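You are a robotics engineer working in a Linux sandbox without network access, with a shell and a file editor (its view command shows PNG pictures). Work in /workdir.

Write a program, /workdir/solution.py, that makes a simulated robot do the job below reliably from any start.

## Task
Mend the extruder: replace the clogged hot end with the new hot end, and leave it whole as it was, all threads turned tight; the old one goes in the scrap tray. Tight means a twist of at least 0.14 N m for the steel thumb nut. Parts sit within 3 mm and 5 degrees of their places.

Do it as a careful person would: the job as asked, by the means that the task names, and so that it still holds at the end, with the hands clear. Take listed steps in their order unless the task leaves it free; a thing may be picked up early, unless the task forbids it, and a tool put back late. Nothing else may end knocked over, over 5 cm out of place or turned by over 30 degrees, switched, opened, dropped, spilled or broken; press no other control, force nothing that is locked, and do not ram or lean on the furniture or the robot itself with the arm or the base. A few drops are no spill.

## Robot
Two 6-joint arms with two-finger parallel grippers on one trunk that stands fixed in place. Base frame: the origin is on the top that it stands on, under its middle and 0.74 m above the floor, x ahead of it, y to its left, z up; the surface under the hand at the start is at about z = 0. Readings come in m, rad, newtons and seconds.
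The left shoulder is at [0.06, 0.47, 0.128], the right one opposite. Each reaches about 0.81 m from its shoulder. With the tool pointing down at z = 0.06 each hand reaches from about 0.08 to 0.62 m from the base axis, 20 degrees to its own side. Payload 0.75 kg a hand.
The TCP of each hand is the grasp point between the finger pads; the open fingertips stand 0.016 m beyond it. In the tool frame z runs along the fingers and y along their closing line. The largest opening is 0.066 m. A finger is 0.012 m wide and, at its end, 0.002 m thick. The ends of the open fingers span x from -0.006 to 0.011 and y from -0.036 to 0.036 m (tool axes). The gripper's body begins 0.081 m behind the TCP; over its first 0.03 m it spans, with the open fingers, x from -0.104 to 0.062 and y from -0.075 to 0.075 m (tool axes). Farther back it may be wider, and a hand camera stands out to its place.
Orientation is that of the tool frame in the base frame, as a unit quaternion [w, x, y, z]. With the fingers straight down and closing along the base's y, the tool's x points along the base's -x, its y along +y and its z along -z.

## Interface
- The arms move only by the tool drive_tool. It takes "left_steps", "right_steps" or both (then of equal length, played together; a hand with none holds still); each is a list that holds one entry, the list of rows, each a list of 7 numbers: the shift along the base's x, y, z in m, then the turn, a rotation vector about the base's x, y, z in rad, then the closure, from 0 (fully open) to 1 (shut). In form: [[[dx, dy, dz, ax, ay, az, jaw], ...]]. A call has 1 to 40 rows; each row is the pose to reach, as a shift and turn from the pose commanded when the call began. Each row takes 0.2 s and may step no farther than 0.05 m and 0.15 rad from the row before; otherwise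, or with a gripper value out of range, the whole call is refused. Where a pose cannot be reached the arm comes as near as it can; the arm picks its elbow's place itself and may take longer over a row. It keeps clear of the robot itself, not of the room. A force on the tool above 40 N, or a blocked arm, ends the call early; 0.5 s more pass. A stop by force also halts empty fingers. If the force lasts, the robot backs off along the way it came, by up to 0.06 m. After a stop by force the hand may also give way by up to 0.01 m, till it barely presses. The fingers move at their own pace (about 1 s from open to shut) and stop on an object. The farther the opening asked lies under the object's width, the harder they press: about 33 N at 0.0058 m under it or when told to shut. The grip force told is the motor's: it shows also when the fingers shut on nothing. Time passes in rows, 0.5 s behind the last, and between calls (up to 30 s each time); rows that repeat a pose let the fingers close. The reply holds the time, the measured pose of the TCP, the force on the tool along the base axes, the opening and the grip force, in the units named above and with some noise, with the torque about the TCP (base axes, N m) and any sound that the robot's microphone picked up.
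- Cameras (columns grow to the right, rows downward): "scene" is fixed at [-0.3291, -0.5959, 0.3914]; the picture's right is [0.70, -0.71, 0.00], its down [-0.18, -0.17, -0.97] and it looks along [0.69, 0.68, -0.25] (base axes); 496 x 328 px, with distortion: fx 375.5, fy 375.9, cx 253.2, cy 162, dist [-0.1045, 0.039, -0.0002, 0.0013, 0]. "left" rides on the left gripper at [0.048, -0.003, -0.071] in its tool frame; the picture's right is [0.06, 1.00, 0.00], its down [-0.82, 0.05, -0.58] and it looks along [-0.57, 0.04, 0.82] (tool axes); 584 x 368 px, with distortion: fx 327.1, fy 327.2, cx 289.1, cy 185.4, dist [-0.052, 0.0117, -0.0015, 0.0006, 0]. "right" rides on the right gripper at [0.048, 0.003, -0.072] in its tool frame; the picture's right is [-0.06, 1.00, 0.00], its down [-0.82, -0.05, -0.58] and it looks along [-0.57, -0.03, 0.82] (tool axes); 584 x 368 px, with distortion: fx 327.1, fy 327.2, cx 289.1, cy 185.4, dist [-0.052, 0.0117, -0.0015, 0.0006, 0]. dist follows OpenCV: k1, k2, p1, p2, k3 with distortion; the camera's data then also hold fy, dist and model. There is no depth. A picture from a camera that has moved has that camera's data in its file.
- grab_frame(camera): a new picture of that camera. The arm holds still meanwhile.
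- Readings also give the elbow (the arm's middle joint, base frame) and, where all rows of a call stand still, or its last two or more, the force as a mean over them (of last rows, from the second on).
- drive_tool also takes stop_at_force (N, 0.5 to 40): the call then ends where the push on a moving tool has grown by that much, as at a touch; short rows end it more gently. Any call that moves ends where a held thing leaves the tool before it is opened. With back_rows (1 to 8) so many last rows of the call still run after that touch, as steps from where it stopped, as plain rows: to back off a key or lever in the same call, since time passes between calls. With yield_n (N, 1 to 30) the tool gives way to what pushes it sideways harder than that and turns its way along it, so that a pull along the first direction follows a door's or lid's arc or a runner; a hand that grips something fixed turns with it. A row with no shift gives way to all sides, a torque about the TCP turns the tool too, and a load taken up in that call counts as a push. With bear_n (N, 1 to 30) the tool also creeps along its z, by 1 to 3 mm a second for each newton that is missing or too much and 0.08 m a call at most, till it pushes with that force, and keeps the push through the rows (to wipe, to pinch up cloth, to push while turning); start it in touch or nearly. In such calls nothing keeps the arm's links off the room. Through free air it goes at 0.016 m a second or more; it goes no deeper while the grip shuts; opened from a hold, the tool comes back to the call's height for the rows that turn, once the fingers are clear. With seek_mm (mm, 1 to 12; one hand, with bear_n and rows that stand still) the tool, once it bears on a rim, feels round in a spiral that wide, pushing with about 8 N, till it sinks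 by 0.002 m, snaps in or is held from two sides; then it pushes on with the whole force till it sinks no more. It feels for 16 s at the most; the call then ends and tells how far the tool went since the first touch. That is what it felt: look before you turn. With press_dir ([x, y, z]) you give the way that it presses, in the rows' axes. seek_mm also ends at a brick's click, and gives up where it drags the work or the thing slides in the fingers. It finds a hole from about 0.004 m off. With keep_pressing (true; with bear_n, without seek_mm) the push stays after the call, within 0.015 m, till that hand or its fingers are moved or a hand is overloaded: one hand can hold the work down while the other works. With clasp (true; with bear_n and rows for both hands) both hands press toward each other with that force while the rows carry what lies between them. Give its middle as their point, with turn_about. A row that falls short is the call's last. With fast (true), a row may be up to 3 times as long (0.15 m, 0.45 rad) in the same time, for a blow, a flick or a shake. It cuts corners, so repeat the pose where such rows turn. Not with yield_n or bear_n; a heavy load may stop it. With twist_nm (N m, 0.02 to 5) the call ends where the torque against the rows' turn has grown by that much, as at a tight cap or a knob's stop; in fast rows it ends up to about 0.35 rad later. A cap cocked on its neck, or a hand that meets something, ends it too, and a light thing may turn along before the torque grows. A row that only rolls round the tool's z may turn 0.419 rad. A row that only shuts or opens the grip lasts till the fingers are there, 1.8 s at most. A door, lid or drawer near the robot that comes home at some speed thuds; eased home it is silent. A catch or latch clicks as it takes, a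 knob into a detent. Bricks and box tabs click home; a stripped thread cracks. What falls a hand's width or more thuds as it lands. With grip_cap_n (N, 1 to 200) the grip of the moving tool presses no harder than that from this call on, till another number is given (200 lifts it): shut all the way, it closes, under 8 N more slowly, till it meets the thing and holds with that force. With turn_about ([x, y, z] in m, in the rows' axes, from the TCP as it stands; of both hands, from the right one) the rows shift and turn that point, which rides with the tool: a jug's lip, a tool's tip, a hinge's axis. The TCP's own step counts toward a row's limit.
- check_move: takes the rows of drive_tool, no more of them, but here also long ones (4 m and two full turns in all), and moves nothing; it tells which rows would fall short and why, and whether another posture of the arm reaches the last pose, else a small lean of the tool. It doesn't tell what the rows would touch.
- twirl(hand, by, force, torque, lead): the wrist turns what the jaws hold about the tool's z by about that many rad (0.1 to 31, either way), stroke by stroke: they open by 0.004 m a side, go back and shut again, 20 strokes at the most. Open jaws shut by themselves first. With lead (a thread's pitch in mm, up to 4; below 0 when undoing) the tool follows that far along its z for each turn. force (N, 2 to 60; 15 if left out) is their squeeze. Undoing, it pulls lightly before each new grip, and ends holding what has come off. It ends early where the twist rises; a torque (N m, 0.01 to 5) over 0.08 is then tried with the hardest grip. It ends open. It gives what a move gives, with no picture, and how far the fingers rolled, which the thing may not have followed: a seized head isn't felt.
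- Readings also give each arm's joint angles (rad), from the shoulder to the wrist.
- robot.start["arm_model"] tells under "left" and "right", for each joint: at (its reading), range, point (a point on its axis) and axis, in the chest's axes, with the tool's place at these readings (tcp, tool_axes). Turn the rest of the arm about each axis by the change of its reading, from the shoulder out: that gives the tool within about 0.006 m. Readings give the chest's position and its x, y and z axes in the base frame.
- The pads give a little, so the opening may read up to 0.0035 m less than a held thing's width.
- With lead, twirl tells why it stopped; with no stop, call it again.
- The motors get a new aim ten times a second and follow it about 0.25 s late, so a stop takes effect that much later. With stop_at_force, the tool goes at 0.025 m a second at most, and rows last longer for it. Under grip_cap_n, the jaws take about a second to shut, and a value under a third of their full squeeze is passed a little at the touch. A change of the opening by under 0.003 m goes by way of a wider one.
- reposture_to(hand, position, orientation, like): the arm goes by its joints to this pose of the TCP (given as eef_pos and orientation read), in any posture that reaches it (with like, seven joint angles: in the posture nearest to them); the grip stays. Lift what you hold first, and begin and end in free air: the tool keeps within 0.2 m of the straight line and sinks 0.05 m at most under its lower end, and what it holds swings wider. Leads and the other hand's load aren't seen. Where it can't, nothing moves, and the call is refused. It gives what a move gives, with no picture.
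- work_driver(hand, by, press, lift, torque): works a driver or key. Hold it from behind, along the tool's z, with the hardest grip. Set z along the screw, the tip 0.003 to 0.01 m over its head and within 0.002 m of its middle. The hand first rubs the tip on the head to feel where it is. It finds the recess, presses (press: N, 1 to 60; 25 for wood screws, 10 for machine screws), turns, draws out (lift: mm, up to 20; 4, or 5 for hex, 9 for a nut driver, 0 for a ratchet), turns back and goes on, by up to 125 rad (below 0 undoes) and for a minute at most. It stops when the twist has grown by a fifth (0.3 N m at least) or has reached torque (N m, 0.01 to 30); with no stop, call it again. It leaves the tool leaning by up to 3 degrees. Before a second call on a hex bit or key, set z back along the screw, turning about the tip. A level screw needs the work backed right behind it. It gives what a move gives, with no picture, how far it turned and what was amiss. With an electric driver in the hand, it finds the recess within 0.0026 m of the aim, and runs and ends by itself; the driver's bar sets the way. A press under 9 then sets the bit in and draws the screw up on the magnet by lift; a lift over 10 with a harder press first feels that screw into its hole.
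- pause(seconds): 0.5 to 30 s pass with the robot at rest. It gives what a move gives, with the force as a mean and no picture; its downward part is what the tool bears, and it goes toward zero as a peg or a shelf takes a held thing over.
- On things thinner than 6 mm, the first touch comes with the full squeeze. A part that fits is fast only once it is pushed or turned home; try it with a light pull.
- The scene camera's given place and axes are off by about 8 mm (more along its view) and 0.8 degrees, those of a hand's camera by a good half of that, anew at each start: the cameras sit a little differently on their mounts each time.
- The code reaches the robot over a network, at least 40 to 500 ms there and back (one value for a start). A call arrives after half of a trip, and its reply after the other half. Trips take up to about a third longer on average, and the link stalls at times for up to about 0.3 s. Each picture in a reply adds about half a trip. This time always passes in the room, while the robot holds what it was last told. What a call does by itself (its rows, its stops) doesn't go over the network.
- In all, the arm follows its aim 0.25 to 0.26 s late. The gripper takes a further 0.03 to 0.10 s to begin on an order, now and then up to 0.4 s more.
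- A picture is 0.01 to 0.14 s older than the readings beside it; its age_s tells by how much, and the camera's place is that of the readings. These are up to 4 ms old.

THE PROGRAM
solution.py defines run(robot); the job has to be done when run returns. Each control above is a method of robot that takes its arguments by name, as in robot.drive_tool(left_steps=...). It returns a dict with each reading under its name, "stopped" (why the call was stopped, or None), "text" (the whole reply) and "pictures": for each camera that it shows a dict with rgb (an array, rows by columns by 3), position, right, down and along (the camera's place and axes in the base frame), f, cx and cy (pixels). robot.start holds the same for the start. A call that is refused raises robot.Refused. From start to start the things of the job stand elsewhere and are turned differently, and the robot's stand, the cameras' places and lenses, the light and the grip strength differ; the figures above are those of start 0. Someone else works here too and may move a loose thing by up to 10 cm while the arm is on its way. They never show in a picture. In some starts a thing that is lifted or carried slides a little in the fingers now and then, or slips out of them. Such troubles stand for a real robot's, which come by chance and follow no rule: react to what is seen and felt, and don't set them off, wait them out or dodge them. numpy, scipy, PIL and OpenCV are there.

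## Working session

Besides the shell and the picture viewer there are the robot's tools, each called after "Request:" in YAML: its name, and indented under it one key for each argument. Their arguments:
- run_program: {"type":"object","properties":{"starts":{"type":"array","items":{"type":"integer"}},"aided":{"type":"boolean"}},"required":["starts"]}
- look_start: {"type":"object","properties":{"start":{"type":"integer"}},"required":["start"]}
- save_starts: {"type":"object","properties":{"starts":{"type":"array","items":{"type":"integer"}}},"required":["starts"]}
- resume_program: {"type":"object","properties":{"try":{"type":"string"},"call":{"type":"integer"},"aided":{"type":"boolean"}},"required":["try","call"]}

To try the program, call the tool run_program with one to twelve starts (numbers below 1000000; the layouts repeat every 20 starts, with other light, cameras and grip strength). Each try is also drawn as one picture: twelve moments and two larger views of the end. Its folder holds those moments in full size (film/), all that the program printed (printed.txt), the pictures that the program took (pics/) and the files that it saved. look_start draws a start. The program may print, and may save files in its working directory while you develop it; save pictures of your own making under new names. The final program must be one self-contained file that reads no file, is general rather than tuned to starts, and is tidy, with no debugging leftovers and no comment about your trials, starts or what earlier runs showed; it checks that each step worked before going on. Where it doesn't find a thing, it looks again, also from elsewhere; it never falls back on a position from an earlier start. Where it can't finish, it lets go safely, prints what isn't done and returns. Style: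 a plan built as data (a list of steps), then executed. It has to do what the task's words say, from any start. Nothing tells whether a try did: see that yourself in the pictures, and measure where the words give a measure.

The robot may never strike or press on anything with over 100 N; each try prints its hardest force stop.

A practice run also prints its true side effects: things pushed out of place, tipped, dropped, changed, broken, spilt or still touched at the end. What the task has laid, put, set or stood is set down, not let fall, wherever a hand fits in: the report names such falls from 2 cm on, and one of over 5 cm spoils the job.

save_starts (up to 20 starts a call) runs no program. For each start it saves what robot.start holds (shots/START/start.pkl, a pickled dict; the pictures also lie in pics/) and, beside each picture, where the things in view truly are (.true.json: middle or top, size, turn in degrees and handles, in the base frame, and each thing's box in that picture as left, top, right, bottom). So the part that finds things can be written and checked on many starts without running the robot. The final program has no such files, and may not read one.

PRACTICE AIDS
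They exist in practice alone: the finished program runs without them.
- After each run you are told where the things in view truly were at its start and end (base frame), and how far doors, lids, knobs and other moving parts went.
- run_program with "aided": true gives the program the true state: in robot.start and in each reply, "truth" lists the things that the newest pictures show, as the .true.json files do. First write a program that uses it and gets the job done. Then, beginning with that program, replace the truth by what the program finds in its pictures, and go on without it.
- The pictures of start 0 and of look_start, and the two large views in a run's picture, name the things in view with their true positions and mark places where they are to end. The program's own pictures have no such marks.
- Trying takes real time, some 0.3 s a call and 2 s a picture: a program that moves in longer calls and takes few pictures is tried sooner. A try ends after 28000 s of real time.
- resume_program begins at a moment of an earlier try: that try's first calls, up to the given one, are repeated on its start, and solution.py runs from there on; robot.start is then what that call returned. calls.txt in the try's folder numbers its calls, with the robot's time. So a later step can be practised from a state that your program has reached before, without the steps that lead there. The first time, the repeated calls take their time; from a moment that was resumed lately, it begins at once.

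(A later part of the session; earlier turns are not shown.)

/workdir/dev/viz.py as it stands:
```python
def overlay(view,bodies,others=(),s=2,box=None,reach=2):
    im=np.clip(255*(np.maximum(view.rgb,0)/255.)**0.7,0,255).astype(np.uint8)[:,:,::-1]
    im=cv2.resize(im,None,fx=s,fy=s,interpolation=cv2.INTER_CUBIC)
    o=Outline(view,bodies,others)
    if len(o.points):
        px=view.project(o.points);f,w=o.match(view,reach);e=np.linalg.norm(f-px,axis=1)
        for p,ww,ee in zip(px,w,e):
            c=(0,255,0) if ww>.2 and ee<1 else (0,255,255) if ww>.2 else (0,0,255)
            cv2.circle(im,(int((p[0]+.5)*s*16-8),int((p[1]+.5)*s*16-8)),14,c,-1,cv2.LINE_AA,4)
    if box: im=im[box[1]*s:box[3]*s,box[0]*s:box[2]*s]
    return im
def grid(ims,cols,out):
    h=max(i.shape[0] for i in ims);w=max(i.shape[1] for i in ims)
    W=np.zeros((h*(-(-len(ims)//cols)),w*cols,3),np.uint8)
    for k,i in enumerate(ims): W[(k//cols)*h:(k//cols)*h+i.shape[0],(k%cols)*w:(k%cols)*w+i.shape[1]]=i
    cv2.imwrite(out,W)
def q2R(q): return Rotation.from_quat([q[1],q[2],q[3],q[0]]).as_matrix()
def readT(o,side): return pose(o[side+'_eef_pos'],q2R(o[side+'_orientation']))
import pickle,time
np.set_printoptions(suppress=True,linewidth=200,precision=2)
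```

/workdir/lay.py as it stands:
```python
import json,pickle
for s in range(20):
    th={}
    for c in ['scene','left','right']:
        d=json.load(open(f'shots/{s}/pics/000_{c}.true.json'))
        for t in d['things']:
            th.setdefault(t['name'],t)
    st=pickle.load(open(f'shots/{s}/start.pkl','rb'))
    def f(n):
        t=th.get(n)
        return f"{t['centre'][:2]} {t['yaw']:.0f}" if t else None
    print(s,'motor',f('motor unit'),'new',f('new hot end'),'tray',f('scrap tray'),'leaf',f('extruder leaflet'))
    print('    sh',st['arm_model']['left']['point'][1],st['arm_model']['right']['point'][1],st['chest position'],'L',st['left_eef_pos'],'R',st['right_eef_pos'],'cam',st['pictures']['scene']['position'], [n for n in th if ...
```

```bash
cd /workdir && cat src/d_vision.py && cat dev/shapes_param.py dev/env0.py
```

```text
# ---------------------------------------------------------------- seeing

COLOUR_SOFTNESS = np.array([0.2, 0.05, 0.06], np.float32)
BORDER = 14


class View:
    """A picture without distortion, and how well each pixel suits each material."""

    def __init__(self, picture):
        rgb = np.asarray(picture["rgb"])[:, :, :3]
        u, _, vt = np.linalg.svd(np.array([picture["right"], picture["down"], picture["along"]], float).T)
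        self.pose = pose(picture["position"], u @ vt)
        self.f = float(picture["f"])
        self.centre = np.array([picture["cx"], picture["cy"]], float) + BORDER
        self.size = np.array(rgb.shape[1::-1]) + 2 * BORDER
        lens = np.array([[self.f, 0, picture["cx"]], [0, picture.get("fy", self.f), picture["cy"]], [0, 0, 1]])
        ideal = np.array([[self.f, 0, self.centre[0]], [0, self.f, self.centre[1]], [0, 0, 1]])
        mx, my = cv2.initUndistortRectifyMap(lens, np.array(picture.get("dist", np.zeros(5)), float), None, ideal,
                                             tuple(int(n) for n in self.size), cv2.CV_32FC1)
        self.valid = (mx > 1) & (my > 1) & (mx < rgb.shape[1] - 2) & (my < rgb.shape[0] - 2)
        self.rgb = cv2.remap(rgb.astype(np.float32), mx, my, cv2.INTER_CUBIC, borderMode=cv2.BORDER_REPLICATE)
        logs = np.log(np.maximum(cv2.GaussianBlur(self.rgb, (0, 0), 0.8), 0) + 8)
        tint = np.dstack([logs.mean(2), logs[..., 0] - logs[..., 1], logs[..., 2] - logs[..., 1]])
        green = (tint[..., 1] < -0.06) & (tint[..., 2] < -0.04) & (tint[..., 0] > 4) & self.valid
        self.tint = tint - (np.median(tint[green], 0) if green.sum() > 500 else np.float32(TABLE_TINT))
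        self.suits = np.ones((HIDDEN + 1,) + self.valid.shape, np.float32)
        for material, (low, high) in COLOURS.items():
            excess = np.maximum(np.maximum(np.float32(low) - self.tint, self.tint - np.float32(high)), 0)
            self.suits[material] = np.exp(-0.5 * ((excess / COLOUR_SOFTNESS) ** 2).sum(2))

    def project(self, points):
        p = carry(inverse(self.pose), points)
        return self.f * p[..., :2] / np.maximum(p[..., 2:], 0.004) + self.centre

    def rays(self, pixels):
        flat = (np.asarray(pixels, float) - self.centre) / self.f
        return np.concatenate([flat, np.ones_like(flat[..., :1])], -1) @ self.pose[:3, :3].T

    def on_level(self, pixels, height):
        rays, eye = self.rays(pixels), self.pose[:3, 3]
        return eye + rays * (height - eye[2]) / np.minimum(rays[..., 2:], -0.02)

    def lookup(self, pixels):
        """Whole-number columns and rows of pixels, and whether they lie in the picture."""
        x, y = np.moveaxis(np.clip(np.rint(pixels), 0, self.size - 1).astype(int), -1, 0)
        return x, y, self.valid[y, x]

    def cast(self, pixels, bodies):
        """Depth and material of what the bodies, (solids, pose) pairs, show at these pixels."""
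        depth, material = np.full(len(pixels), np.inf), np.full(len(pixels), ANY)
        rays = self.rays(pixels)
        for solids, T in bodies:
            eye, local = carry(inverse(T), self.pose[:3, 3]), rays @ T[:3, :3]
            for solid in solids:
                corners = carry(T, solid.corners)
                near = np.arange(len(pixels))
                if carry(inverse(self.pose), corners)[:, 2].min() > 0.004:
                    box = self.project(corners)
                    near = near[((pixels >= box.min(0)) & (pixels <= box.max(0))).all(1)]
                d, m = solid.entry(eye, local[near])
                first = d < depth[near]
                depth[near[first]], material[near[first]] = d[first], m[first]
        return depth, material


class Outline:
    """Points along the visible edges of some bodies, with the material expected on each side."""

    def __init__(self, view, bodies, others=(), spacing=3.0):
        points, along, source = [], [], []
        for b, (solids, T) in enumerate(bodies):
            eye = carry(inverse(T), view.pose[:3, 3])
            for s, solid in enumerate(solids):
                front = (solid.normals @ eye > solid.offsets)[solid.edge_faces]
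                kinds = solid.material[solid.edge_faces]
                shown = np.flatnonzero((front[:, 0] != front[:, 1]) | front.all(1) & (kinds[:, 0] != kinds[:, 1]))
                ends = carry(T, solid.corners[solid.edges[shown]])
                drawn = view.project(ends)
                length = np.minimum(np.linalg.norm(drawn[:, 1] - drawn[:, 0], axis=1), 900)
                reach = np.cumsum(length)
                marks = np.arange(spacing / 2, length.sum(), spacing)
                edge = np.minimum(np.searchsorted(reach, marks), len(reach) - 1)
                part = 1 - (reach[edge] - marks) / length[edge]
                points.append(ends[edge, 0] + part[:, None] * (ends[edge, 1] - ends[edge, 0]))
                along.append(ends[edge, 1] - ends[edge, 0])
                source.append(np.c_[np.full(len(edge), b), np.full(len(edge), s), shown[edge], part])
        points, along, source = np.vstack(points), np.vstack(along), np.vstack(source)
        depth = carry(inverse(view.pose), points)[:, 2]
        pixels = view.project(points)
        keep = (depth > 0.015) & view.lookup(pixels)[2]
        points, along, source, depth, pixels = (a[keep] for a in (points, along, source, depth, pixels))
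        step = view.project(points + along * 0.01) - pixels
        normals = np.c_[step[:, 1], -step[:, 0]] / np.maximum(np.linalg.norm(step, axis=1), 1e-9)[:, None]
        probes = (pixels + np.array([-0.3, 0.3, -2.2, 2.2])[:, None, None] * normals).reshape(-1, 2)
        hit, kind = (a.reshape(4, -1) for a in view.cast(probes, list(bodies) + list(others)))
        keep = ((hit[:2].min(0) > depth - 1.5 * MM) & (np.abs(hit[:2] - depth).min(0) < 4 * MM)
                & (kind[0] != kind[1]) & (kind[:2] == kind[2:]).all(0) & (kind != HIDDEN).all(0))
        self.points, self.normals, self.sides, self.source = points[keep], normals[keep], kind[2:, keep], source[keep]

    def agreement(self, view, pixels, offset=2.0):
        """How well the colours on both sides of the points suit, for pixels of shape (..., points, 2)."""
        x, y, seen = zip(*(view.lookup(pixels + sign * offset * self.normals) for sign in (-1, 1)))
        score = 1.0
        for here, there in ((0, 1), (1, 0)):
            own = view.suits[self.sides[here], y[here], x[here]]
            unlike = 1 - 0.75 * view.suits[self.sides[there], y[here], x[here]]
            score = score * np.where(self.sides[here] == ANY, unlike, own) * seen[here]
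        return score

    def match(self, view, reach):
        """For each point, the likeliest edge in the picture within reach along its normal, and a weight."""
        pixels = view.project(self.points)
        steps = np.arange(-reach - 2, reach + 2.01, 0.5)
        line = pixels + steps[:, None, None] * self.normals
        tangent = self.normals[:, ::-1] * [-1, 1]
        colour = 0
        for slide in (-1.0, 0.0, 1.0):
            at = (line + slide * tangent).astype(np.float32)
            colour = colour + cv2.remap(view.rgb, at[..., 0], at[..., 1], cv2.INTER_LINEAR) / 3
        slope = np.linalg.norm(colour[4:] - colour[:-4], axis=2)
        steps, line = steps[2:-2], line[2:-2]
        peak = np.zeros(slope.shape, bool)
        peak[1:-1] = (slope[1:-1] >= slope[:-2]) & (slope[1:-1] > slope[2:])
        strength = np.clip((slope - 6) / (slope + 20), 0, 1)
        score = peak * strength * (0.02 + self.agreement(view, line))
        best = np.clip((score * np.exp(-0.5 * (steps[:, None] / reach) ** 2)).argmax(0), 1, len(steps) - 2)
        column = np.arange(len(pixels))
        before, top, behind = (slope[best + i, column] for i in (-1, 0, 1))
        fine = np.clip(0.25 * (before - behind) / np.minimum(before - 2 * top + behind, -1e-6), -0.5, 0.5)
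        found = pixels + (steps[best] + fine)[:, None] * self.normals
        return found, np.clip(score[best, column] * 2, 0, 1)


class Fit:
    """The motion that brings bodies onto their edges in the pictures, and how well they then match."""

    def __init__(self, motion, share=0.0, count=0, deviation=None):
        self.motion, self.share, self.count = motion, share, count
        self.deviation = np.full(6, np.inf) if deviation is None else deviation


def slide_into_place(view, outline, centre, deviation):
    """Coarse search: the sideways motion, within the deviation, at which the colours suit best."""
    every = max(1, len(outline.points) // 250)
    thin = Outline.__new__(Outline)
    thin.points, thin.normals, thin.sides = outline.points[::every], outline.normals[::every], outline.sides[:, ::every]
    eye = view.pose[:3, 3]
    sight = unit(thin.points.mean(0) - eye)
    distance = norm(thin.points.mean(0) - eye)
    size = np.linalg.norm(thin.points - thin.points.mean(0), axis=1).max()
    pitch = 3.0 * distance / view.f
    grids = [np.arange(-n, n + 1) for n in np.minimum(np.ceil(2.5 * deviation[:2] / pitch), 22).astype(int)]
    shifts = np.stack(np.meshgrid(*grids), -1).reshape(-1, 2) * pitch
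    shifts = np.c_[shifts, np.zeros(len(shifts))]
    turns = min(int(2.5 * deviation[5] * size / pitch / 1.5), 8)
    lifts = min(int(2.5 * deviation[2] * size / distance / pitch / 1.2), 3)
    best = (-1.0, None)
    for turn in np.arange(-turns, turns + 1) * 1.5 * pitch / size:
        for lift in np.arange(-lifts, lifts + 1) * 1.2 * pitch * distance / size:
            twist = np.r_[-sight * lift, 0, 0, turn]
            pixels = view.project(carry(nudge(twist, centre), thin.points) + shifts[:, None])
            twists = twist + np.c_[shifts, np.zeros_like(shifts)]
            score = thin.agreement(view, pixels, 3.0).mean(1) * np.exp(-0.01 * ((twists / deviation) ** 2).sum(1))
            if score.max() > best[0]:
                best = (score.max(), twists[score.argmax()])
    return best[1]


def fit_edges(views, bodies, centre, deviation, coarse=True):
    """Moves the bodies as one, by about the given deviation at most, till their edges match the views.

    views holds (view, bodies that hide them) pairs.
    """
    twist = np.zeros(6)

    def outlines():
        motion = nudge(twist, centre)
        placed = [(solids, motion @ T) for solids, T in bodies]
        drawn = [(view, Outline(view, placed, others)) for view, others in views]
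        return [(view, outline) for view, outline in drawn if len(outline.points) >= 8]

    drawn = outlines()
    if coarse and drawn:
        twist = slide_into_place(*drawn[0], centre, deviation)
        drawn = outlines()
    for reach in (8, 5, 3, 2, 2):
        if not drawn:
            return Fit(np.eye(4))
        start = nudge(twist, centre)
        matches = [outline.match(view, reach) for view, outline in drawn]
        for scale in (reach / 2, reach / 3, max(reach / 5, 0.5)):
            motion = nudge(twist, centre) @ inverse(start)
            rows, errors, weights = [], [], []
            for (view, outline), (found, weight) in zip(drawn, matches):
                points = carry(motion, outline.points)
                local = carry(inverse(view.pose), points)
                n = outline.normals
                pull = np.c_[n, -(n * local[:, :2]).sum(1) / local[:, 2]] * view.f / local[:, 2:] @ view.pose[:3, :3].T
                rows.append(np.c_[pull, np.cross(points - centre - twist[:3], pull)])
                errors.append(((found - view.project(points)) * n).sum(1))
                weights.append(weight)
            rows, errors, weights = np.vstack(rows), np.hstack(errors), np.hstack(weights)
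            trust = weights / (1 + (errors / scale) ** 2) ** 2 / (2.5 * scale) ** 2
            information = (rows.T * trust) @ rows + np.diag(deviation ** -2.0)
            twist = twist + np.linalg.solve(information, (rows.T * trust) @ errors - twist / deviation ** 2)
        drawn = outlines()
    good = (np.abs(errors) < 1.0) & (weights > 0.2)
    return Fit(nudge(twist, centre), float(good.mean()), int(good.sum()), np.sqrt(np.diag(np.linalg.inv(information))))

# parametrised shapes for bundle adjustment (dev only)
P0=dict(fsx=0,fy0=0,fsz=0,ft=2,m0=-23.5,m1=27,my=64,sx0=-38,sx1=34,sby=87,sbz=4,swi=62,swo=72,stz=70,sty=72,stx0=-38,stx1=34,
 mbx0=-20,mbx1=0,mby=17,mbz=135,ma1=5.7,ma2=20.5,ma3=26.5,mmy=17,mmz=135,mc=3,blx=-10.3,blr=4.2,blz=142,
 nr=10,nh=2.8,pc=3,
 rx=22,rty=45,rtz=80,rt0=74,rwi=33,rwo=43,rby=60,rbz=4,rh=20,rhr=9.8,
 fax=11.4,fay=0.3,faz=16.5,fbx=1.6,fby=0.3,fbz=16.5,fcx=22.3,fcy=29.8,fdx=-31.9,fdy=8,
 h_body=9,h_b0=-26,h_bch=2,h_col=14,h_colz=5,h_stub=6,h_top=19,h_heat=8,h_h1=-37,h_h0=-51,h_brass=4.3,h_tube=3,h_tip=-60,h_n=-57)
def stand(P):
    g=type('G',(),P);x=(g.sx0,g.sx1)
    return [board(x,(-g.sby,g.sby),(0,g.sbz),BURNT,WOOD,2,2),board((g.stx0,g.stx1),(-g.sty,g.sty),(g.stz,80),BURNT,WOOD,2,2)]+[board(x,y,(g.sbz,g.stz),[WOOD,BURNT],WOOD) for y in((-g.swo,-g.swi),(g.swi,g.swo))]
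def plate(P):
    return [board((-27,27),(-64,64),(0,12),ORANGE,corner=P['pc'])]
def chamfered(x,y,z,c,m):
    ring=[(-y,z[0]+c),(-y+c,z[0]),(y-c,z[0]),(y,z[0]+c),(y,z[1]-c),(y-c,z[1]),(-y+c,z[1]),(-y,z[1]-c)]
    return Solid([[[a,*p] for p in ring] for a in x],m)
def motor(P):
    g=type('G',(),P);z=(7,g.mmz-92)
    return [board((g.m0,g.m1),(-g.my,g.my),(0,6),BLACK,corner=P['pc']),board((g.mbx0,g.mbx1),(-g.mby,g.mby),(6,g.mbz-92),BLACK),
      chamfered((g.mbx1,g.ma1),g.mmy,z,g.mc,STEEL),chamfered((g.ma1,g.ma2),g.mmy,z,g.mc,BLACK),chamfered((g.ma2,g.ma3),g.mmy,z,g.mc,STEEL),
      turned([(g.blr,g.mbz-92),(g.blr,g.blz-93),(g.blr-1,g.blz-92)],BLUE,at=(g.blx,0),sides=16),board((-27.5,g.mbx0),(-16,16),(17.5,34),HIDDEN)]
def nut(P):
    return [turned([(P['nr'],0),(P['nr'],12)],ANY,STEEL),hole(P['nh'],12)]
def rack(P):
    g=type('G',(),P);x=(-g.rx,g.rx)
    return [board(x,(-g.rby,g.rby),(0,g.rbz),BURNT,WOOD,2,2),board(x,(-g.rty,g.rty),(g.rt0,g.rtz),BURNT,WOOD,2,2)]+[board(x,y,(g.rbz,g.rt0),[WOOD,BURNT],WOOD) for y in((-g.rwo,-g.rwi),(g.rwi,g.rwo))]+[hole(g.rhr,g.rtz,(0,s*g.rh)) for s in(-1,1)]
def hotend(P):
    g=type('G',(),P)
    return [turned([(g.h_body-g.h_bch,g.h_b0),(g.h_body,g.h_b0+g.h_bch),(g.h_body,0)],WHITE),turned([(g.h_col,0),(g.h_col,g.h_colz)],STEEL),
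      turned([(g.h_stub,g.h_colz),(g.h_stub,g.h_top-1),(g.h_stub-1,g.h_top)],WHITE),turned([(g.h_tube,g.h_h1),(g.h_tube,g.h_b0)],ANY,sides=12),
      turned([(g.h_heat-2.5,g.h_h0),(g.h_heat,g.h_h0+2.5),(g.h_heat,g.h_h1-1),(g.h_heat-1,g.h_h1)],ORANGE),turned([(0.7,g.h_tip),(g.h_brass,g.h_n),(g.h_brass,g.h_h0)],BRASS,sides=16)]
def fingers(P,w,mat=HIDDEN,grow=0.):
    g=type('G',(),P);out=[];h=w/2/MM
    for s in(-1,1):
        tip=[(g.fax+grow,s*(h+g.fay-grow),g.faz+grow),(g.fbx-grow,s*(h+g.fby-grow),g.fbz+grow),(g.fbx-grow,s*(h+g.fby+g.ft+grow),g.fbz+grow),(g.fax+grow,s*(h+g.fay+g.ft+grow),g.faz+grow)]
        base=[(g.fcx+grow,s*(h+g.fdy-grow),-40),(g.fdx-grow,s*(h+g.fdy-grow),-40),(g.fdx-grow,s*(h+g.fcy+grow),-40),(g.fcx+grow,s*(h+g.fcy+grow),-40)]
        out.append(Solid(np.array([base,tip])+[s*g.fsx,g.fy0,s*g.fsz],mat))
        out.append(board((-40,23),sorted((s*(h+8),s*(h+60))),(-70,-36),HIDDEN))
    return out
TABLE_TINT=(4.9,-0.15,-0.18)
COLOURS={TABLE:((-0.8,-0.06,-0.06),(0.3,0.05,0.05)),WOOD:((-1.0,0.22,-0.35),(0.4,0.42,-0.08)),BURNT:((-2.5,0.15,-0.1),(-1.2,0.5,0.2)),
ORANGE:((-1.0,0.6,-1.2),(0.2,1.0,-0.4)),BLACK:((-2.2,0.08,0.05),(-0.7,0.25,0.25)),STEEL:((-0.6,0.08,0.05),(0.7,0.25,0.2)),WHITE:((-0.1,0.12,0.05),(0.8,0.26,0.18)),
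BLUE:((-1.0,-0.7,0.45),(0.1,-0.1,1.0)),BRASS:((-1.2,0.25,-1.3),(0.3,0.6,-0.4)),RED:((-1.3,0.7,-0.2),(0.1,1.4,0.15)),SOOT:((-2.5,0.1,-0.3),(-0.5,0.6,0.2)),FINGER:((-2.5,0.05,-0.05),(-0.6,0.25,0.2))}
for _f in ['src/a_head.py','src/b_solid.py','dev/shapes_param.py','src/d_vision.py','dev/viz.py']:
    exec(compile(open('/workdir/'+_f).read(),_f,'exec'))
def assembly(P,S):
    return [(stand(P),pose(S)),(plate(P),pose(S+[-.002,0,.08])),(motor(P),pose(S+[0,0,.092])),(nut(P),pose(S+[.002,.052,.098])),(nut(P),pose(S+[.002,-.052,.098]))]
```

```bash
cd /workdir && cat dev/kin.py dev/viz.py dev/base.py solution.py && cat dev/ba.py
```

```text
import numpy as np
from scipy.spatial.transform import Rotation as Rot
J=[0,1,3,4,5,6]
class Kin:
    def __init__(s,m,chest=(0,0,0.128)):
        s.q0=np.array(m['at'])[J];s.P=np.array(m['point'])[J]+chest;s.A=np.array(m['axis'])[J];s.A/=np.linalg.norm(s.A,axis=1)[:,None]
        s.p0=np.array(m['tcp'])+chest;u,_,vt=np.linalg.svd(np.array(m['tool_axes']).T);s.R0=u@vt
        s.lim=np.array(m['range'])[J]
    def fk(s,q,jac=False):
        R=np.eye(3);t=np.zeros(3);ax=[];pt=[]
        for i in range(6):
            ax.append(R@s.A[i]);pt.append(R@s.P[i]+t)
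            r=Rot.from_rotvec(s.A[i]*(q[i]-s.q0[i])).as_matrix()
            t=R@(s.P[i]-r@s.P[i])+t;R=R@r
        p=R@s.p0+t;R=R@s.R0
        if not jac: return p,R
        ax=np.array(ax);pt=np.array(pt)
        return p,R,np.r_[np.cross(ax,p-pt).T,ax.T]
    def ik(s,p,R,q):
        q=np.array(q,float)
        for _ in range(30):
            a,B,Jm=s.fk(q,True)
            e=np.r_[p-a,Rot.from_matrix(R@B.T).as_rotvec()]
            if np.abs(e).max()<1e-7:break
            q+=np.linalg.solve(Jm.T@Jm+1e-6*np.eye(6),Jm.T@e)
        return q
def q2R(q): return Rot.from_quat([q[1],q[2],q[3],q[0]]).as_matrix()
def overlay(view,bodies,others=(),s=2,box=None,reach=2):
    im=np.clip(255*(np.maximum(view.rgb,0)/255.)**0.7,0,255).astype(np.uint8)[:,:,::-1]
    im=cv2.resize(im,None,fx=s,fy=s,interpolation=cv2.INTER_CUBIC)
    o=Outline(view,bodies,others)
    if len(o.points):
        px=view.project(o.points);f,w=o.match(view,reach);e=np.linalg.norm(f-px,axis=1)
        for p,ww,ee in zip(px,w,e):
            c=(0,255,0) if ww>.2 and ee<1 else (0,255,255) if ww>.2 else (0,0,255)
            cv2.circle(im,(int((p[0]+.5)*s*16-8),int((p[1]+.5)*s*16-8)),14,c,-1,cv2.LINE_AA,4)
    if box: im=im[box[1]*s:box[3]*s,box[0]*s:box[2]*s]
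    return im
def grid(ims,cols,out):
    h=max(i.shape[0] for i in ims);w=max(i.shape[1] for i in ims)
    W=np.zeros((h*(-(-len(ims)//cols)),w*cols,3),np.uint8)
    for k,i in enumerate(ims): W[(k//cols)*h:(k//cols)*h+i.shape[0],(k%cols)*w:(k%cols)*w+i.shape[1]]=i
    cv2.imwrite(out,W)
def q2R(q): return Rotation.from_quat([q[1],q[2],q[3],q[0]]).as_matrix()
def readT(o,side): return pose(o[side+'_eef_pos'],q2R(o[side+'_orientation']))
import pickle,time
np.set_printoptions(suppress=True,linewidth=200,precision=2)
import numpy as np, pickle, json, cv2
from scipy.spatial.transform import Rotation as Rot
def q2R(q): return Rot.from_quat([q[1],q[2],q[3],q[0]]).as_matrix()
def R2q(R):
    q=Rot.from_matrix(R).as_quat(); return [float(q[3]),float(q[0]),float(q[1]),float(q[2])]
DOWN=np.array([[-1,0,0],[0,1,0],[0,0,-1.]])
def rz(a): return Rot.from_rotvec([0,0,a]).as_matrix()
def ry(a): return Rot.from_rotvec([0,a,0]).as_matrix()
def rx(a): return Rot.from_rotvec([a,0,0]).as_matrix()
def log(*a): print(*a,file=open('log.txt','a'))
LOG=[];MOV=[]
class Arm:
    def __init__(s,robot,side):
        s.r=robot;s.side=side;s.last=robot.start
        s.p=np.array(robot.start[side+'_eef_pos']);s.R=q2R(robot.start[side+'_orientation']);s.jaw=0.
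    def go(s,p,R=None,jaw=None,step=0.03,hold=2,**kw):
        p=np.array(p,float);R=s.R if R is None else R; jaw=s.jaw if jaw is None else jaw
        d=p-s.p;w=Rot.from_matrix(R@s.R.T).as_rotvec()
        n=int(max(1,np.ceil(np.linalg.norm(d)/step),np.ceil(np.linalg.norm(w)/0.14)))
        rows=[[*(d*k/n),*(w*k/n),jaw] for k in range(1,n+1)]
        rows+= [rows[-1]]*hold
        rows=[[float(x) for x in r] for r in rows]
        o=s.r.drive_tool(**{s.side+'_steps':[rows]},**kw)
        s.p=p;s.R=R;s.jaw=jaw;s.last=o;MOV.append((s.side,p,R,{k:v for k,v in o.items() if k!='pictures'}))
        m=np.array(o[s.side+'_eef_pos']);Rm=q2R(o[s.side+'_orientation'])
        log(s.side,'t',o['time'],'cmd',p.round(4),'err',((m-p)*1000).round(1),'rot',np.degrees(Rot.from_matrix(Rm@R.T).as_rotvec()).round(1),'F',o[s.side+'_force'],'w',o[s.side+'_gripper_width'],'stop',o['stopped'],list(o.get('pictures',{})))
        extra=[l for l in o['text'].split('\n') if not l.startswith(('left_','right_','chest','time'))]
        log('   ',extra)
        if 'out of reach' in o['text'] or o['stopped']:
            s.p=m;s.R=Rm
        return o
    def snap(s):
        o=s.r.grab_frame(camera=s.side)
        LOG.append((s.side,{k:v for k,v in s.last.items() if k!='pictures'},o['pictures'][s.side]))
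        return o
import numpy as np, pickle, json, cv2
from scipy.spatial.transform import Rotation as Rot
def q2R(q): return Rot.from_quat([q[1],q[2],q[3],q[0]]).as_matrix()
def R2q(R):
    q=Rot.from_matrix(R).as_quat(); return [float(q[3]),float(q[0]),float(q[1]),float(q[2])]
DOWN=np.array([[-1,0,0],[0,1,0],[0,0,-1.]])
def rz(a): return Rot.from_rotvec([0,0,a]).as_matrix()
def ry(a): return Rot.from_rotvec([0,a,0]).as_matrix()
def rx(a): return Rot.from_rotvec([a,0,0]).as_matrix()
def log(*a): print(*a,file=open('log.txt','a'))
LOG=[];MOV=[]
class Arm:
    def __init__(s,robot,side):
        s.r=robot;s.side=side;s.last=robot.start
        s.p=np.array(robot.start[side+'_eef_pos']);s.R=q2R(robot.start[side+'_orientation']);s.jaw=0.
    def go(s,p,R=None,jaw=None,step=0.03,hold=2,**kw):
        p=np.array(p,float);R=s.R if R is None else R; jaw=s.jaw if jaw is None else jaw
        d=p-s.p;w=Rot.from_matrix(R@s.R.T).as_rotvec()
        n=int(max(1,np.ceil(np.linalg.norm(d)/step),np.ceil(np.linalg.norm(w)/0.14)))
        rows=[[*(d*k/n),*(w*k/n),jaw] for k in range(1,n+1)]
        rows+= [rows[-1]]*hold
        rows=[[float(x) for x in r] for r in rows]
        o=s.r.drive_tool(**{s.side+'_steps':[rows]},**kw)
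        s.p=p;s.R=R;s.jaw=jaw;s.last=o;MOV.append((s.side,p,R,{k:v for k,v in o.items() if k!='pictures'}))
        m=np.array(o[s.side+'_eef_pos']);Rm=q2R(o[s.side+'_orientation'])
        log(s.side,'t',o['time'],'cmd',p.round(4),'err',((m-p)*1000).round(1),'rot',np.degrees(Rot.from_matrix(Rm@R.T).as_rotvec()).round(1),'F',o[s.side+'_force'],'w',o[s.side+'_gripper_width'],'stop',o['stopped'],list(o.get('pictures',{})))
        extra=[l for l in o['text'].split('\n') if not l.startswith(('left_','right_','chest','time'))]
        log('   ',extra)
        if 'out of reach' in o['text'] or o['stopped']:
            s.p=m;s.R=Rm
        return o
    def snap(s):
        o=s.r.grab_frame(camera=s.side)
        LOG.append((s.side,{k:v for k,v in s.last.items() if k!='pictures'},o['pictures'][s.side]))
        return o
def run(robot):
    T={t['name']:t for t in robot.start['truth']}
    S=np.array(T['motor unit']['centre']);S[2]=0
    L=Arm(robot,'left');A=Arm(robot,'right')
    rng=np.random.default_rng(1)
    for a,b,sg in [(A,L,-1),(L,A,1)]:
        b.go([0.22,-sg*0.33,0.30],DOWN)
        a.go(S+[-0.02,sg*0.04,0.26],DOWN);a.snap()
        for j in [0.3,0.6,0.8,1.0,0]:
            a.go(a.p,jaw=j,hold=5);a.snap()
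        for k in range(16):
            yaw=[0,0,0,0,0.5,1.0,1.57,2.3,3.0,1.57,0,-.5,-1.0,-1.57,0,0][k]*(1 if sg<0 else -1)*-1
            p=S+[rng.uniform(-.05,.01),sg*rng.uniform(0,.06),rng.uniform(.19,.23)]
            tilt=Rot.from_rotvec([rng.uniform(-.15,.15),rng.uniform(-.15,.15),0]).as_matrix()
            if k>=14: tilt=ry(-0.5);p=S+[-.06,sg*0.03*(k-13),.17]
            a.go(p,tilt@rz(yaw)@DOWN);a.snap()
        c=S+[-0.01,sg*0.04,0.19]
        for d in [(1,0,0),(-1,0,0),(0,1,0),(0,-1,0),(0,0,1),(0,0,-.5)]:
            a.go(c+np.array(d)*0.025,DOWN);a.go(c);a.snap()
        a.go(c+[0,0,.1])
    pickle.dump((robot.start['arm_model'],T,LOG),open('log.pkl','wb'))
# bundle adjustment of shape parameters; items: dict(view, build(P)->bodies, others, centre)
def pts_of(bodies,src):
    out=np.zeros((len(src),3));key=src[:,0]*1000+src[:,1]
    for k in np.unique(key):
        m=key==k;sol,T=bodies[int(k//1000)];so=sol[int(k%1000)]
        e=carry(T,so.corners[so.edges[src[m,2].astype(int)]]);out[m]=e[:,0]+src[m,3:]*(e[:,1]-e[:,0])
    return out
def ba_step(items,P,names,reach,sig=3.0,dev=spread(10,5)):
    H=np.eye(len(names))/sig**2;g=np.zeros(len(names));back=[];cache={};allr=[]
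    for it in items:
        v=it['view'];key=it['key']
        if key not in cache: cache[key]=[it['build'](P)]+[it['build']({**P,n:P[n]+0.05}) for n in names]
        Bs=cache[key];o=Outline(v,Bs[0],it['others']())
        if len(o.points)<20: continue
        found,w=o.match(v,reach);loc=carry(inverse(v.pose),o.points);n=o.normals
        pull=np.c_[n,-(n*loc[:,:2]).sum(1)/loc[:,2]]*v.f/loc[:,2:]@v.pose[:3,:3].T
        A=np.c_[pull,np.cross(o.points-it['centre'],pull)]
        Bm=np.array([((pts_of(b,o.source)-o.points)*pull).sum(1)/0.05 for b in Bs[1:]]).T
        e=((found-v.project(o.points))*n).sum(1);sc=max(reach/3,.5);W=w/(1+(e/sc)**2)**2
        it['share']=((np.abs(e)<1)&(w>.2)).mean();allr+=list(e[w>.2])
        AA=(A.T*W)@A+np.diag(dev**-2.);AB=(A.T*W)@Bm;Ae=(A.T*W)@e;iA=np.linalg.inv(AA)
        H+=(Bm.T*W)@Bm-AB.T@iA@AB;g+=(Bm.T*W)@e-AB.T@iA@Ae;back.append((it,iA,AB,Ae))
    d=np.linalg.solve(H,g)
    for it,iA,AB,Ae in back: it['view'].pose=inverse(nudge(iA@(Ae-AB@d),it['centre']))@it['view'].pose
    for n,x in zip(names,d): P[n]=round(float(P[n]+x),2)
    print('reach',reach,'med',np.median(np.abs(allr)).round(3),'share',np.mean([it.get('share',0) for it in items]).round(3),flush=True)
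    return np.sqrt(np.diag(np.linalg.inv(H)))
```

```bash
cd /workdir && python -c "
import pickle
P=pickle.load(open('dev/P3.pkl','rb'));print(P)
" && python lay.py && cat dev/t5.py && cat shots/0/pics/000_scene.true.json | head -c 3000; ls shots/0 shots/0/pics
```

```text
{'fsx': 0.07, 'fy0': 0.72, 'fsz': -0.16, 'ft': 1.64, 'm0': -24, 'm1': 26, 'my': 64, 'sx0': -38, 'sx1': 34, 'sby': 88, 'sbz': 4, 'swi': 62, 'swo': 72, 'stz': 70, 'sty': 72, 'stx0': -38, 'stx1': 34, 'mbx0': -20, 'mbx1': 0, 'mby': 17, 'mbz': 134, 'ma1': 6, 'ma2': 21, 'ma3': 27, 'mmy': 17.5, 'mmz': 133.7, 'mc': 3.0, 'blx': -10, 'blr': 3.9, 'blz': 141.5, 'nr': 9.89, 'nh': 2.61, 'pc': 3.07, 'rx': 22.14, 'rty': 45.24, 'rtz': 79.58, 'rt0': 69.99, 'rwi': 35.41, 'rwo': 45.02, 'rby': 61.25, 'rbz': 4.3, 'rh': 20.14, 'rhr': 9.63, 'fax': 8.4, 'fay': -0.05, 'faz': 15.48, 'fbx': -1.5, 'fby': -0.09, 'fbz': 15.31, 'fcx': 19.53, 'fcy': 26.29, 'fdx': -21.36, 'fdy': 5.51, 'h_body': 8.95, 'h_b0': -26.25, 'h_bch': 2.65, 'h_col': 13.88, 'h_colz': 5.16, 'h_stub': 6.01, 'h_top': 18.8, 'h_heat': 7.67, 'h_h1': -36.61, 'h_h0': -50.28, 'h_brass': 3.71, 'h_tube': 1.8, 'h_tip': -59.37, 'h_n': -56.21, 'rx2': 30.45, 'ry2': -220.73, 'hx2': 0.41, 'hy2': 0.02, 'hz': 0, 'rx11': 30.02, 'ry11': -220.5, 'hx11': -0.2, 'hy11': -0.57, 'rx6': 30.27, 'ry6': -220.67, 'hx6': -0.03, 'hy6': -0.32}
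0 motor [0.3, -0.09] -90 new [0.186, -0.222] 174 tray [0.255, 0.145] -72 leaf [0.529, 0.034] -88
    sh [0.06, 0.47, 0.0] [0.06, -0.47, 0.0] [-0.0001, -0.0001, 0.1279] L [0.281, 0.0652, 0.2907] R [0.2785, -0.2179, 0.2923] cam [-0.3291 -0.5959  0.3914] []
1 motor [0.2, 0.01] -90 new [0.295, -0.062] 35 tray [0.221, 0.286] -116 leaf [0.49, -0.042] -98
    sh [0.06, 0.47, 0.0] [0.06, -0.47, 0.0] [-0.0001, 0.0001, 0.128] L [0.307, 0.176, 0.2917] R [0.2754, -0.0853, 0.2913] cam [-0.3812 -0.3934  0.5498] []
2 motor [0.15, -0.04] -90 new [0.145, -0.151] -96 tray [0.157, 0.249] -90 leaf [0.433, -0.097] -86
    sh [0.06, 0.47, 0.0] [0.06, -0.47, 0.0] [-0.0001, -0.0001, 0.128] L [0.2842, 0.049, 0.2908] R [0.2964, -0.1924, 0.2924] cam [-0.3942  0.5098  0.6963] []
3 motor [0.15, -0.09] -90 new [0.104, -0.216] 137 tray [0.275, 0.15] -89 leaf [0.34, -0.22] -90
    sh [0.06, 0.47, 0.0] [0.06, -0.47, 0.0] [0.0001, -0.0001, 0.1278] L [0.3969, 0.4695, 0.2874] R [0.3297, -0.3813, 0.2933] cam [-0.1608 -0.5398  0.905 ] ['yellow filament spool', 'purple wire reel']
4 motor [0.25, 0.01] -90 new [0.121, 0.032] 64 tray [0.237, 0.282] -94 leaf [0.508, -0.059] -92
    sh [0.06, 0.47, 0.0] [0.06, -0.47, 0.0] [-0.0001, 0.0001, 0.128] L [0.2859, 0.2087, 0.2924] R [0.2799, -0.0713, 0.2909] cam [-0.335  -0.6112  0.3912] []
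5 motor [0.15, 0.06] -90 new [0.258, 0.034] -88 tray [0.078, 0.26] -55 leaf [0.425, 0.163] -88
    sh [0.06, 0.47, 0.0] [0.06, -0.47, 0.0] [-0.0001, 0.0002, 0.128] L [0.2792, 0.3122, 0.3451] R [0.3008, -0.4699, 0.3252] cam [-0.2435 -0.7159  0.7758] ['yellow filament spool']
6 motor [0.25, -0.09] -90 new [0.121, 0.001] 78 tray [0.195, 0.189] -89 leaf [0.441, -0.156] -99
    sh [0.06, 0.47, 0.0] [0.06, -0.47, 0.0] [0.0001, -0.0001, 0.128] L [0.2754, 0.0865, 0.2914] R [0.3225, -0.2662, 0.2925] cam [-0.3065  0.6441  0.4514] []
7 motor [0.2, -0.09] -90 new [0.194, -0.366] -88 tray None leaf [0.41, -0.179] -91
    sh [0.06, 0.47, 0.0] [0.06, -0.47, 0.0] [0.0002, 0.0, 0.128] L [0.3968, 0.47, 0.2867] R [0.3643, -0.4077, 0.2922] cam [-0.4101 -0.5011  0.7877] ['yellow filament spool', 'purple wire reel']
8 motor [0.15, -0.09] -90 new [-0.001, -0.178] 91 tray None leaf [0.421, -0.201] -94
    sh [0.06, 0.47, 0.0] [0.06, -0.47, 0.0] [0.0, -0.0002, 0.128] L [0.3973, 0.4706, 0.2873] R [0.2817, -0.3508, 0.2923] cam [-0.4509 -0.5522  0.7332] ['yellow filament spool', 'purple wire reel']
9 motor [0.25, -0.09] -90 new [0.32, -0.363] 3 tray None leaf [0.489, -0.059] -84
    sh [0.06, 0.47, 0.0] [0.06, -0.47, 0.0] [-0.0, 0.0001, 0.128] L [0.3971, 0.4697, 0.2876] R [0.3233, -0.2649, 0.2921] cam [-0.3394  0.6453  0.7324] ['purple wire reel']
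10 motor [0.25, 0.01] -90 new [0.126, -0.01] 66 tray [0.229, 0.179] -90 leaf [0.491, -0.065] -101
    sh [0.06, 0.47, 0.0] [0.06, -0.47, 0.0] [-0.0, -0.0, 0.1281] L [0.3073, 0.1746, 0.2915] R [0.273, -0.093, 0.2905] cam [-0.3928 -0.3484  0.6493] []
11 motor [0.25, -0.04] -90 new [0.364, -0.081] -51 tray [0.195, 0.2] -96 leaf [0.541, -0.089] -80
    sh [0.06, 0.47, 0.0] [0.06, -0.47, 0.0] [-0.0, 0.0001, 0.1279] L [0.2649, 0.1146, 0.2917] R [0.3128, -0.1616, 0.2918] cam [-0.227  -0.6972  0.3986] []
12 motor [0.25, 0.06] -90 new [0.135, 0.001] 160 tray [0.213, 0.258] -104 leaf [0.525, -0.06] -101
    sh [0.06, 0.47, 0.0] [0.06, -0.47, 0.0] [-0.0, 0.0, 0.128] L [0.3271, 0.3569, 0.3289] R [0.2853, -0.0459, 0.2908] cam [-0.3413 -0.4339  0.6207] []
13 motor [0.3, -0.09] -90 new [0.195, -0.082] -41 tray None leaf [0.476, -0.193] -84
    sh [0.06, 0.47, 0.0] [0.06, -0.47, 0.0] [-0.0, 0.0, 0.128] L [0.3969, 0.4692, 0.2863] R [0.3181, -0.2713, 0.2926] cam [-0.1154  0.0138  1.1161] []
14 motor [0.15, -0.09] -90 new [0.268, -0.172] -40 tray None leaf [0.442, 0.014] -81
    sh [0.06, 0.47, 0.0] [0.06, -0.47, 0.0] [-0.0001, -0.0, 0.1281] L [0.3969, 0.4708, 0.2868] R [0.3201, -0.2682, 0.2927] cam [-0.2362 -0.4507  0.8218] ['purple wire reel', 'yellow filament spool']
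15 motor [0.25, -0.04] -90 new [0.215, -0.283] 23 tray [0.302, 0.183] -109 leaf [0.534, 0.047] -88
    sh [0.06, 0.47, 0.0] [0.06, -0.47, 0.0] [0.0001, 0.0002, 0.128] L [0.2803, 0.0684, 0.2905] R [0.3128, -0.1635, 0.2915] cam [-0.2827 -0.6178  0.4829] []
16 motor [0.3, -0.09] -90 new [0.178, -0.029] 43 tray [0.43, 0.168] -101 leaf [0.488, -0.217] -102
    sh [0.06, 0.47, 0.0] [0.06, -0.47, 0.0] [-0.0, 0.0001, 0.128] L [0.2794, 0.0732, 0.291] R [0.3041, -0.1799, 0.2918] cam [-0.3837 -0.5185  0.5461] []
17 motor [0.15, -0.04] -90 new [0.234, -0.056] -17 tray [0.185, 0.178] -98 leaf [0.398, -0.028] -89
    sh [0.06, 0.47, 0.0] [0.06, -0.47, 0.0] [-0.0, 0.0, 0.1281] L [0.2773, 0.0803, 0.2909] R [0.2974, -0.1908, 0.3177] cam [-0.2706 -0.6362  0.3793] []
18 motor [0.25, 0.06] -90 new [0.215, -0.166] -28 tray [0.307, 0.351] -71 leaf [0.55, 0.03] -92
    sh [0.06, 0.47, 0.0] [0.06, -0.47, 0.0] [0.0001, -0.0001, 0.1281] L [0.2997, 0.1885, 0.3125] R [0.3008, -0.4698, 0.3251] cam [-0.1776 -0.5677  0.8903] ['yellow filament spool']
19 motor [0.3, -0.09] -90 new [0.4, -0.137] 103 tray [0.412, 0.184] -100 leaf [0.59, -0.133] -92
    sh [0.06, 0.47, 0.0] [0.06, -0.47, 0.0] [0.0001, -0.0001, 0.1279] L [0.2757, 0.0838, 0.2911] R [0.3118, -0.1658, 0.2917] cam [-0.319  -0.557   0.4015] []
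exec(open('dev/env0.py').read());exec(open('dev/ba.py').read())
_,items=pickle.load(open('dev/ba1.pkl','rb'));P=pickle.load(open('dev/P2.pkl','rb'))
P.update(m0=-24,m1=26,my=64,sx0=-38,sx1=34,stx0=-38,stx1=34,sby=88,sbz=4,swi=62,swo=72,stz=70,sty=72,mbx1=0,mbz=134,ma1=6,ma2=21,ma3=27,mmy=17.5,mmz=133.7,blx=-10,blr=3.9,blz=141.5)
def lying(c,h):
    a=np.array([np.cos(h)*np.sin(83*DEG),np.sin(h)*np.sin(83*DEG),np.cos(83*DEG)]);y=unit(np.cross(UP,a))
    return pose(np.array(c)+a*.0205,np.c_[np.cross(y,a),y,a])
R,H,A=[],[],[]
for st in (2,11,6):
    am,T,L=pickle.load(open(f'runs/006_start{st}/log.pkl','rb'));hh=T['new hot end'];rk=None;rs=[]
    for it in items:
        if it['st']!=st or it['share']<.55 or it['i']%28>22: continue
        side,o,p=L[it['i']];v=View(p);v.pose=it['pose'].copy();S=it['S'];v.suits=v.suits.astype(np.float16);v.tint=v.tint.astype(np.float16)
        F=[(fingers(P,o[side+'_gripper_width'],grow=6),v.pose@inverse(it['mount']))];B=assembly(P,S)
        Th=lying(hh['centre'],(hh['yaw']-90)*DEG)
        A.append((v,B,F,st))
        if len(Outline(v,[(hotend(P),Th)],F+B).points)>60:
            H.append(dict(view=v,key=('h',st),build=lambda P,st=st,Th=Th:[(hotend(P),shifted(Th,np.array([P[f'hx{st}'],P[f'hy{st}'],P['hz']])*MM))],others=lambda F=F,B=B:F+B,centre=Th[:3,3]))
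        c=S+[0.025,-.22,0]
        if len(Outline(v,[(rack(P),pose(c))],F+B).points)>150:
            f=fit_edges([(v,F+B)],[(rack(P),pose(c))],c,spread([25,25,.5],[.1,.1,.5]));rs.append(((f.motion@pose(c))[:3,3]-S)/MM);print(st,it['i'],rs[-1],round(f.share,2))
            R.append(dict(view=v,key=('r',st),build=lambda P,st=st,S=S:[(rack(P),pose(S+np.array([P[f'rx{st}'],P[f'ry{st}'],0])*MM))],others=lambda F=F,B=B:F+B,centre=c))
    m=np.median(rs,0);P[f'rx{st}'],P[f'ry{st}']=m[:2];P[f'hx{st}']=P[f'hy{st}']=P['hz']=0
names='rx rty rtz rt0 rwi rwo rby rbz rh rhr'.split()+[f'r{a}{st}' for st in(2,11,6) for a in 'xy']
for r in(8,6,4,3,2,2):sd=ba_step(R,P,names,r,dev=spread(.3,.05))
print({n:(P[n],round(float(s),2)) for n,s in zip(names,sd)})
names=[n for n in P if n.startswith('h_')]+[f'h{a}{st}' for st in(2,11,6) for a in 'xy']
for r in(4,3,2,2):sd=ba_step(H,P,names,r,sig=1,dev=spread(.3,.05))
print({n:(P[n],round(float(s),2)) for n,s in zip(names,sd)})
pickle.dump(P,open('dev/P3.pkl','wb'))
px={}
for v,B,F,st in A[::2]:
    Bs=B+[it['build'](P)[0] for it in R+H if it['view'] is v]
    g=np.stack(np.meshgrid(np.arange(0,612,2),np.arange(0,396,2)),-1);_,m=v.cast(g.reshape(-1,2),Bs+F);m=m.reshape(g.shape[:2])
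    for k in range(12):
        e=cv2.erode(((m==k)&v.valid[::2,::2]).astype(np.uint8),np.ones((3,3)))>0
        px.setdefault(k,[]).append(v.tint[::2,::2][e].astype(float))
for k,l in px.items():
    a=np.vstack(l)
    if len(a):print(k,len(a),np.percentile(a,[3,15,50,85,97],axis=0).T.round(2).tolist())
{"time_s": 0.0, "things": [{"name": "new hot end", "centre": [0.186, -0.222, 0.011], "size": [0.028, 0.028, 0.079], "yaw": 174.0, "tilt": 83, "foot_top_z": [-0.009, 0.032], "box": [289, 261, 322, 286]}, {"name": "clamp plate", "centre": [0.298, -0.09, 0.086], "size": [0.128, 0.054, 0.012], "yaw": -90.0, "tilt": 0, "foot_top_z": [0.08, 0.092], "box": [262, 198, 319, 219]}, {"name": "motor unit", "centre": [0.3, -0.09, 0.117], "size": [0.128, 0.054, 0.05], "yaw": -90.0, "tilt": 0, "foot_top_z": [0.092, 0.142], "box": [264, 182, 320, 213]}, {"name": "steel thumb nut", "centre": [0.302, -0.038, 0.104], "size": [0.02, 0.02, 0.012], "yaw": -90.0, "tilt": 0, "foot_top_z": [0.098, 0.11], "box": [270, 189, 278, 196]}, {"name": "steel thumb nut", "centre": [0.302, -0.142, 0.104], "size": [0.02, 0.02, 0.012], "yaw": -90.0, "tilt": 0, "foot_top_z": [0.098, 0.11], "box": [305, 199, 314, 207]}, {"name": "clogged hot end", "centre": [0.29, -0.09, 0.06], "size": [0.028, 0.028, 0.079], "yaw": -90.0, "tilt": 0, "foot_top_z": [0.02, 0.099], "box": [284, 218, 291, 233]}, {"name": "scrap tray", "centre": [0.255, 0.145, 0.018], "size": [0.15, 0.11, 0.035], "yaw": -72.0, "tilt": 0, "foot_top_z": [0.0, 0.035], "box": [177, 197, 244, 230]}, {"name": "extruder leaflet", "centre": [0.529, 0.034, 0.133], "size": [0.42, 0.193, 0.265], "yaw": -88.0, "tilt": 0, "foot_top_z": [0.0, 0.265], "box": [233, 107, 387, 232]}]}shots/0:
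pics
start.pkl

shots/0/pics:
000_left.json
000_left.png
000_left.true.json
000_right.json
000_right.png
000_right.true.json
000_scene.json
000_scene.png
000_scene.true.json
```

View /workdir/start0/pics/000_scene.png

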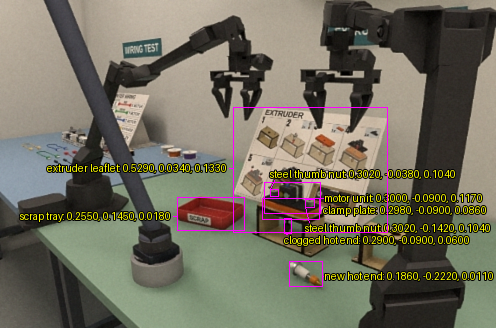

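```bash
cd /workdir && ls runs/004_start0/pics | head -50; cat dev/mont.py; python - <<'E'
import pickle
s=pickle.load(open('shots/0/start.pkl','rb'))
print({k:(v if k not in('pictures',) else list(v)) for k,v in s.items() if k not in('text',)})
print({k:(v if k!='rgb' else v.shape) for k,v in s['pictures']['right'].items()})
E
```

```text
000_left.json
000_left.png
000_right.json
000_right.png
000_scene.json
000_scene.png
004_right.json
004_right.png
006_right.json
006_right.png
008_right.json
008_right.png
011_right.json
011_right.png
013_right.json
013_right.png
016_right.json
016_right.png
018_right.json
018_right.png
020_right.json
020_right.png
023_right.json
023_right.png
025_right.json
025_right.png
028_right.json
028_right.png
030_right.json
030_right.png
032_right.json
032_right.png
037_left.json
037_left.png
039_left.json
039_left.png
import sys
from PIL import Image, ImageDraw
def mont(files,out,cols=3,scale=1.0,crop=None):
    ims=[Image.open(f).convert('RGB') for f in files]
    if crop: ims=[i.crop(crop) for i in ims]
    if scale!=1: ims=[i.resize((int(i.width*scale),int(i.height*scale)),Image.LANCZOS) for i in ims]
    w=max(i.width for i in ims);h=max(i.height for i in ims)
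    W=Image.new('RGB',(w*cols,h*((len(ims)+cols-1)//cols)))
    for k,(i,f) in enumerate(zip(ims,files)):
        W.paste(i,((k%cols)*w,(k//cols)*h)); ImageDraw.Draw(W).text(((k%cols)*w+3,(k//cols)*h+3),f.split('/')[-1],fill=(255,255,0))
    W.save(out)
if __name__=='__main__':
    mont(sys.argv[4:],sys.argv[1],int(sys.argv[2]),float(sys.argv[3]))
{'stopped': None, 'time': 0.0, 'left_eef_pos': [0.281, 0.0652, 0.2907], 'left_orientation': [-0.004, 0.003, 1.0, 0.007], 'left_force': [-1.0, -0.2, -0.2], 'left_ft_torque': [0.03, 0.04, -0.01], 'left_gripper_width': 0.066, 'left_gripper_force': 0.1, 'left_joint angles': [1.072, 0.478, 0.0, 0.668, 0.0, 2.012, 1.065], 'left_elbow': [0.152, 0.302, 0.367], 'right_eef_pos': [0.2785, -0.2179, 0.2923], 'right_orientation': [-0.004, -0.003, 1.0, -0.004], 'right_force': [-0.2, 0.3, 0.1], 'right_ft_torque': [0.02, 0.01, -0.02], 'right_gripper_width': 0.066, 'right_gripper_force': 0.1, 'right_joint angles': [0.855, -0.058, 0.0, 1.422, 0.002, 1.789, 0.852], 'right_elbow': [0.088, -0.438, 0.4311], 'chest position': [-0.0001, -0.0001, 0.1279], 'chest axes': [[1.0, 0.0, 0.0], [0.0, 1.0, 0.0], [0.0, 0.0, 1.0]], 'pictures': ['scene', 'right', 'left'], 'arm_model': {'left': {'at': [1.07076, 0.47839, 0.0, 0.66794, 0.00087, 2.01202, 1.06413], 'range': [[-3.05433, 3.05433], [-1.81514, 1.22173], [0.0, 0.0], [0.03491, 3.10669], [-3.05433, 3.05433], [-1.8326, 2.19911], [-3.05433, 3.05433]], 'point': [[0.06, 0.47, -0.048], [0.06, 0.47, 0.0], [0.06, 0.47, 0.0], [0.1516, 0.3024, 0.2389], [0.2389, 0.1425, 0.3213], [0.2826, 0.0625, 0.3625], [0.2817, 0.064, 0.2578]], 'axis': [[0.0, 0.0, -1.0], [0.8776, 0.4794, 0.0], [0.0, 0.0, 0.0], [0.8776, 0.4794, 0.0], [-0.4369, 0.7997, -0.4119], [0.8778, 0.4791, -0.0007], [0.0087, -0.0143, 0.9999]], 'slides': [False, False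, False, False, False, False, False], 'tcp': [0.281, 0.0653, 0.1628], 'tool_axes': [[-1.0, 0.0061, 0.008], [0.0062, 0.9999, 0.0143], [-0.0079, 0.0143, -0.9999]]}, 'right': {'at': [0.85608, -0.0569, 0.0, 1.42244, 0.0014, 1.78861, 0.85102], 'range': [[-3.05433, 3.05433], [-1.81514, 1.22173], [0.0, 0.0], [0.03491, 3.10669], [-3.05433, 3.05433], [-1.8326, 2.19911], [-3.05433, 3.05433]], 'point': [[0.06, -0.47, -0.048], [0.06, -0.47, 0.0], [0.06, -0.47, 0.0], [0.0878, -0.438, 0.3029], [0.2161, -0.2901, 0.3437], [0.2803, -0.2162, 0.3641], [0.2793, -0.2171, 0.2593]], 'axis': [[0.0, 0.0, 1.0], [-0.7552, 0.6554, 0.0], [0.0, 0.0, 0.0], [-0.7552, 0.6554, 0.0], [0.6417, 0.7394, 0.2038], [-0.7554, 0.6552, 0.0013], [-0.0093, -0.0087, -0.9999]], 'slides': [False, False, False, False, False, False, False], 'tcp': [0.2785, -0.2179, 0.1643], 'tool_axes': [[-1.0, -0.0045, 0.0085], [-0.0046, 1.0, -0.0087], [-0.0085, -0.0087, -0.9999]]}}}
{'position': array([ 0.2318, -0.2152,  0.3649]), 'right': array([ 0.0543,  0.9985, -0.0083]), 'down': array([ 0.8216, -0.04  ,  0.5686]), 'along': array([ 0.5675, -0.0376, -0.8226]), 'f': 327.1, 'cx': 289.1, 'cy': 185.4, 'fy': 327.2, 'dist': array([-0.052 ,  0.0117, -0.0015,  0.0006,  0.    ]), 'model': 'radial', 'age_s': 0.046, 'rgb': (368, 584, 3)}
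```

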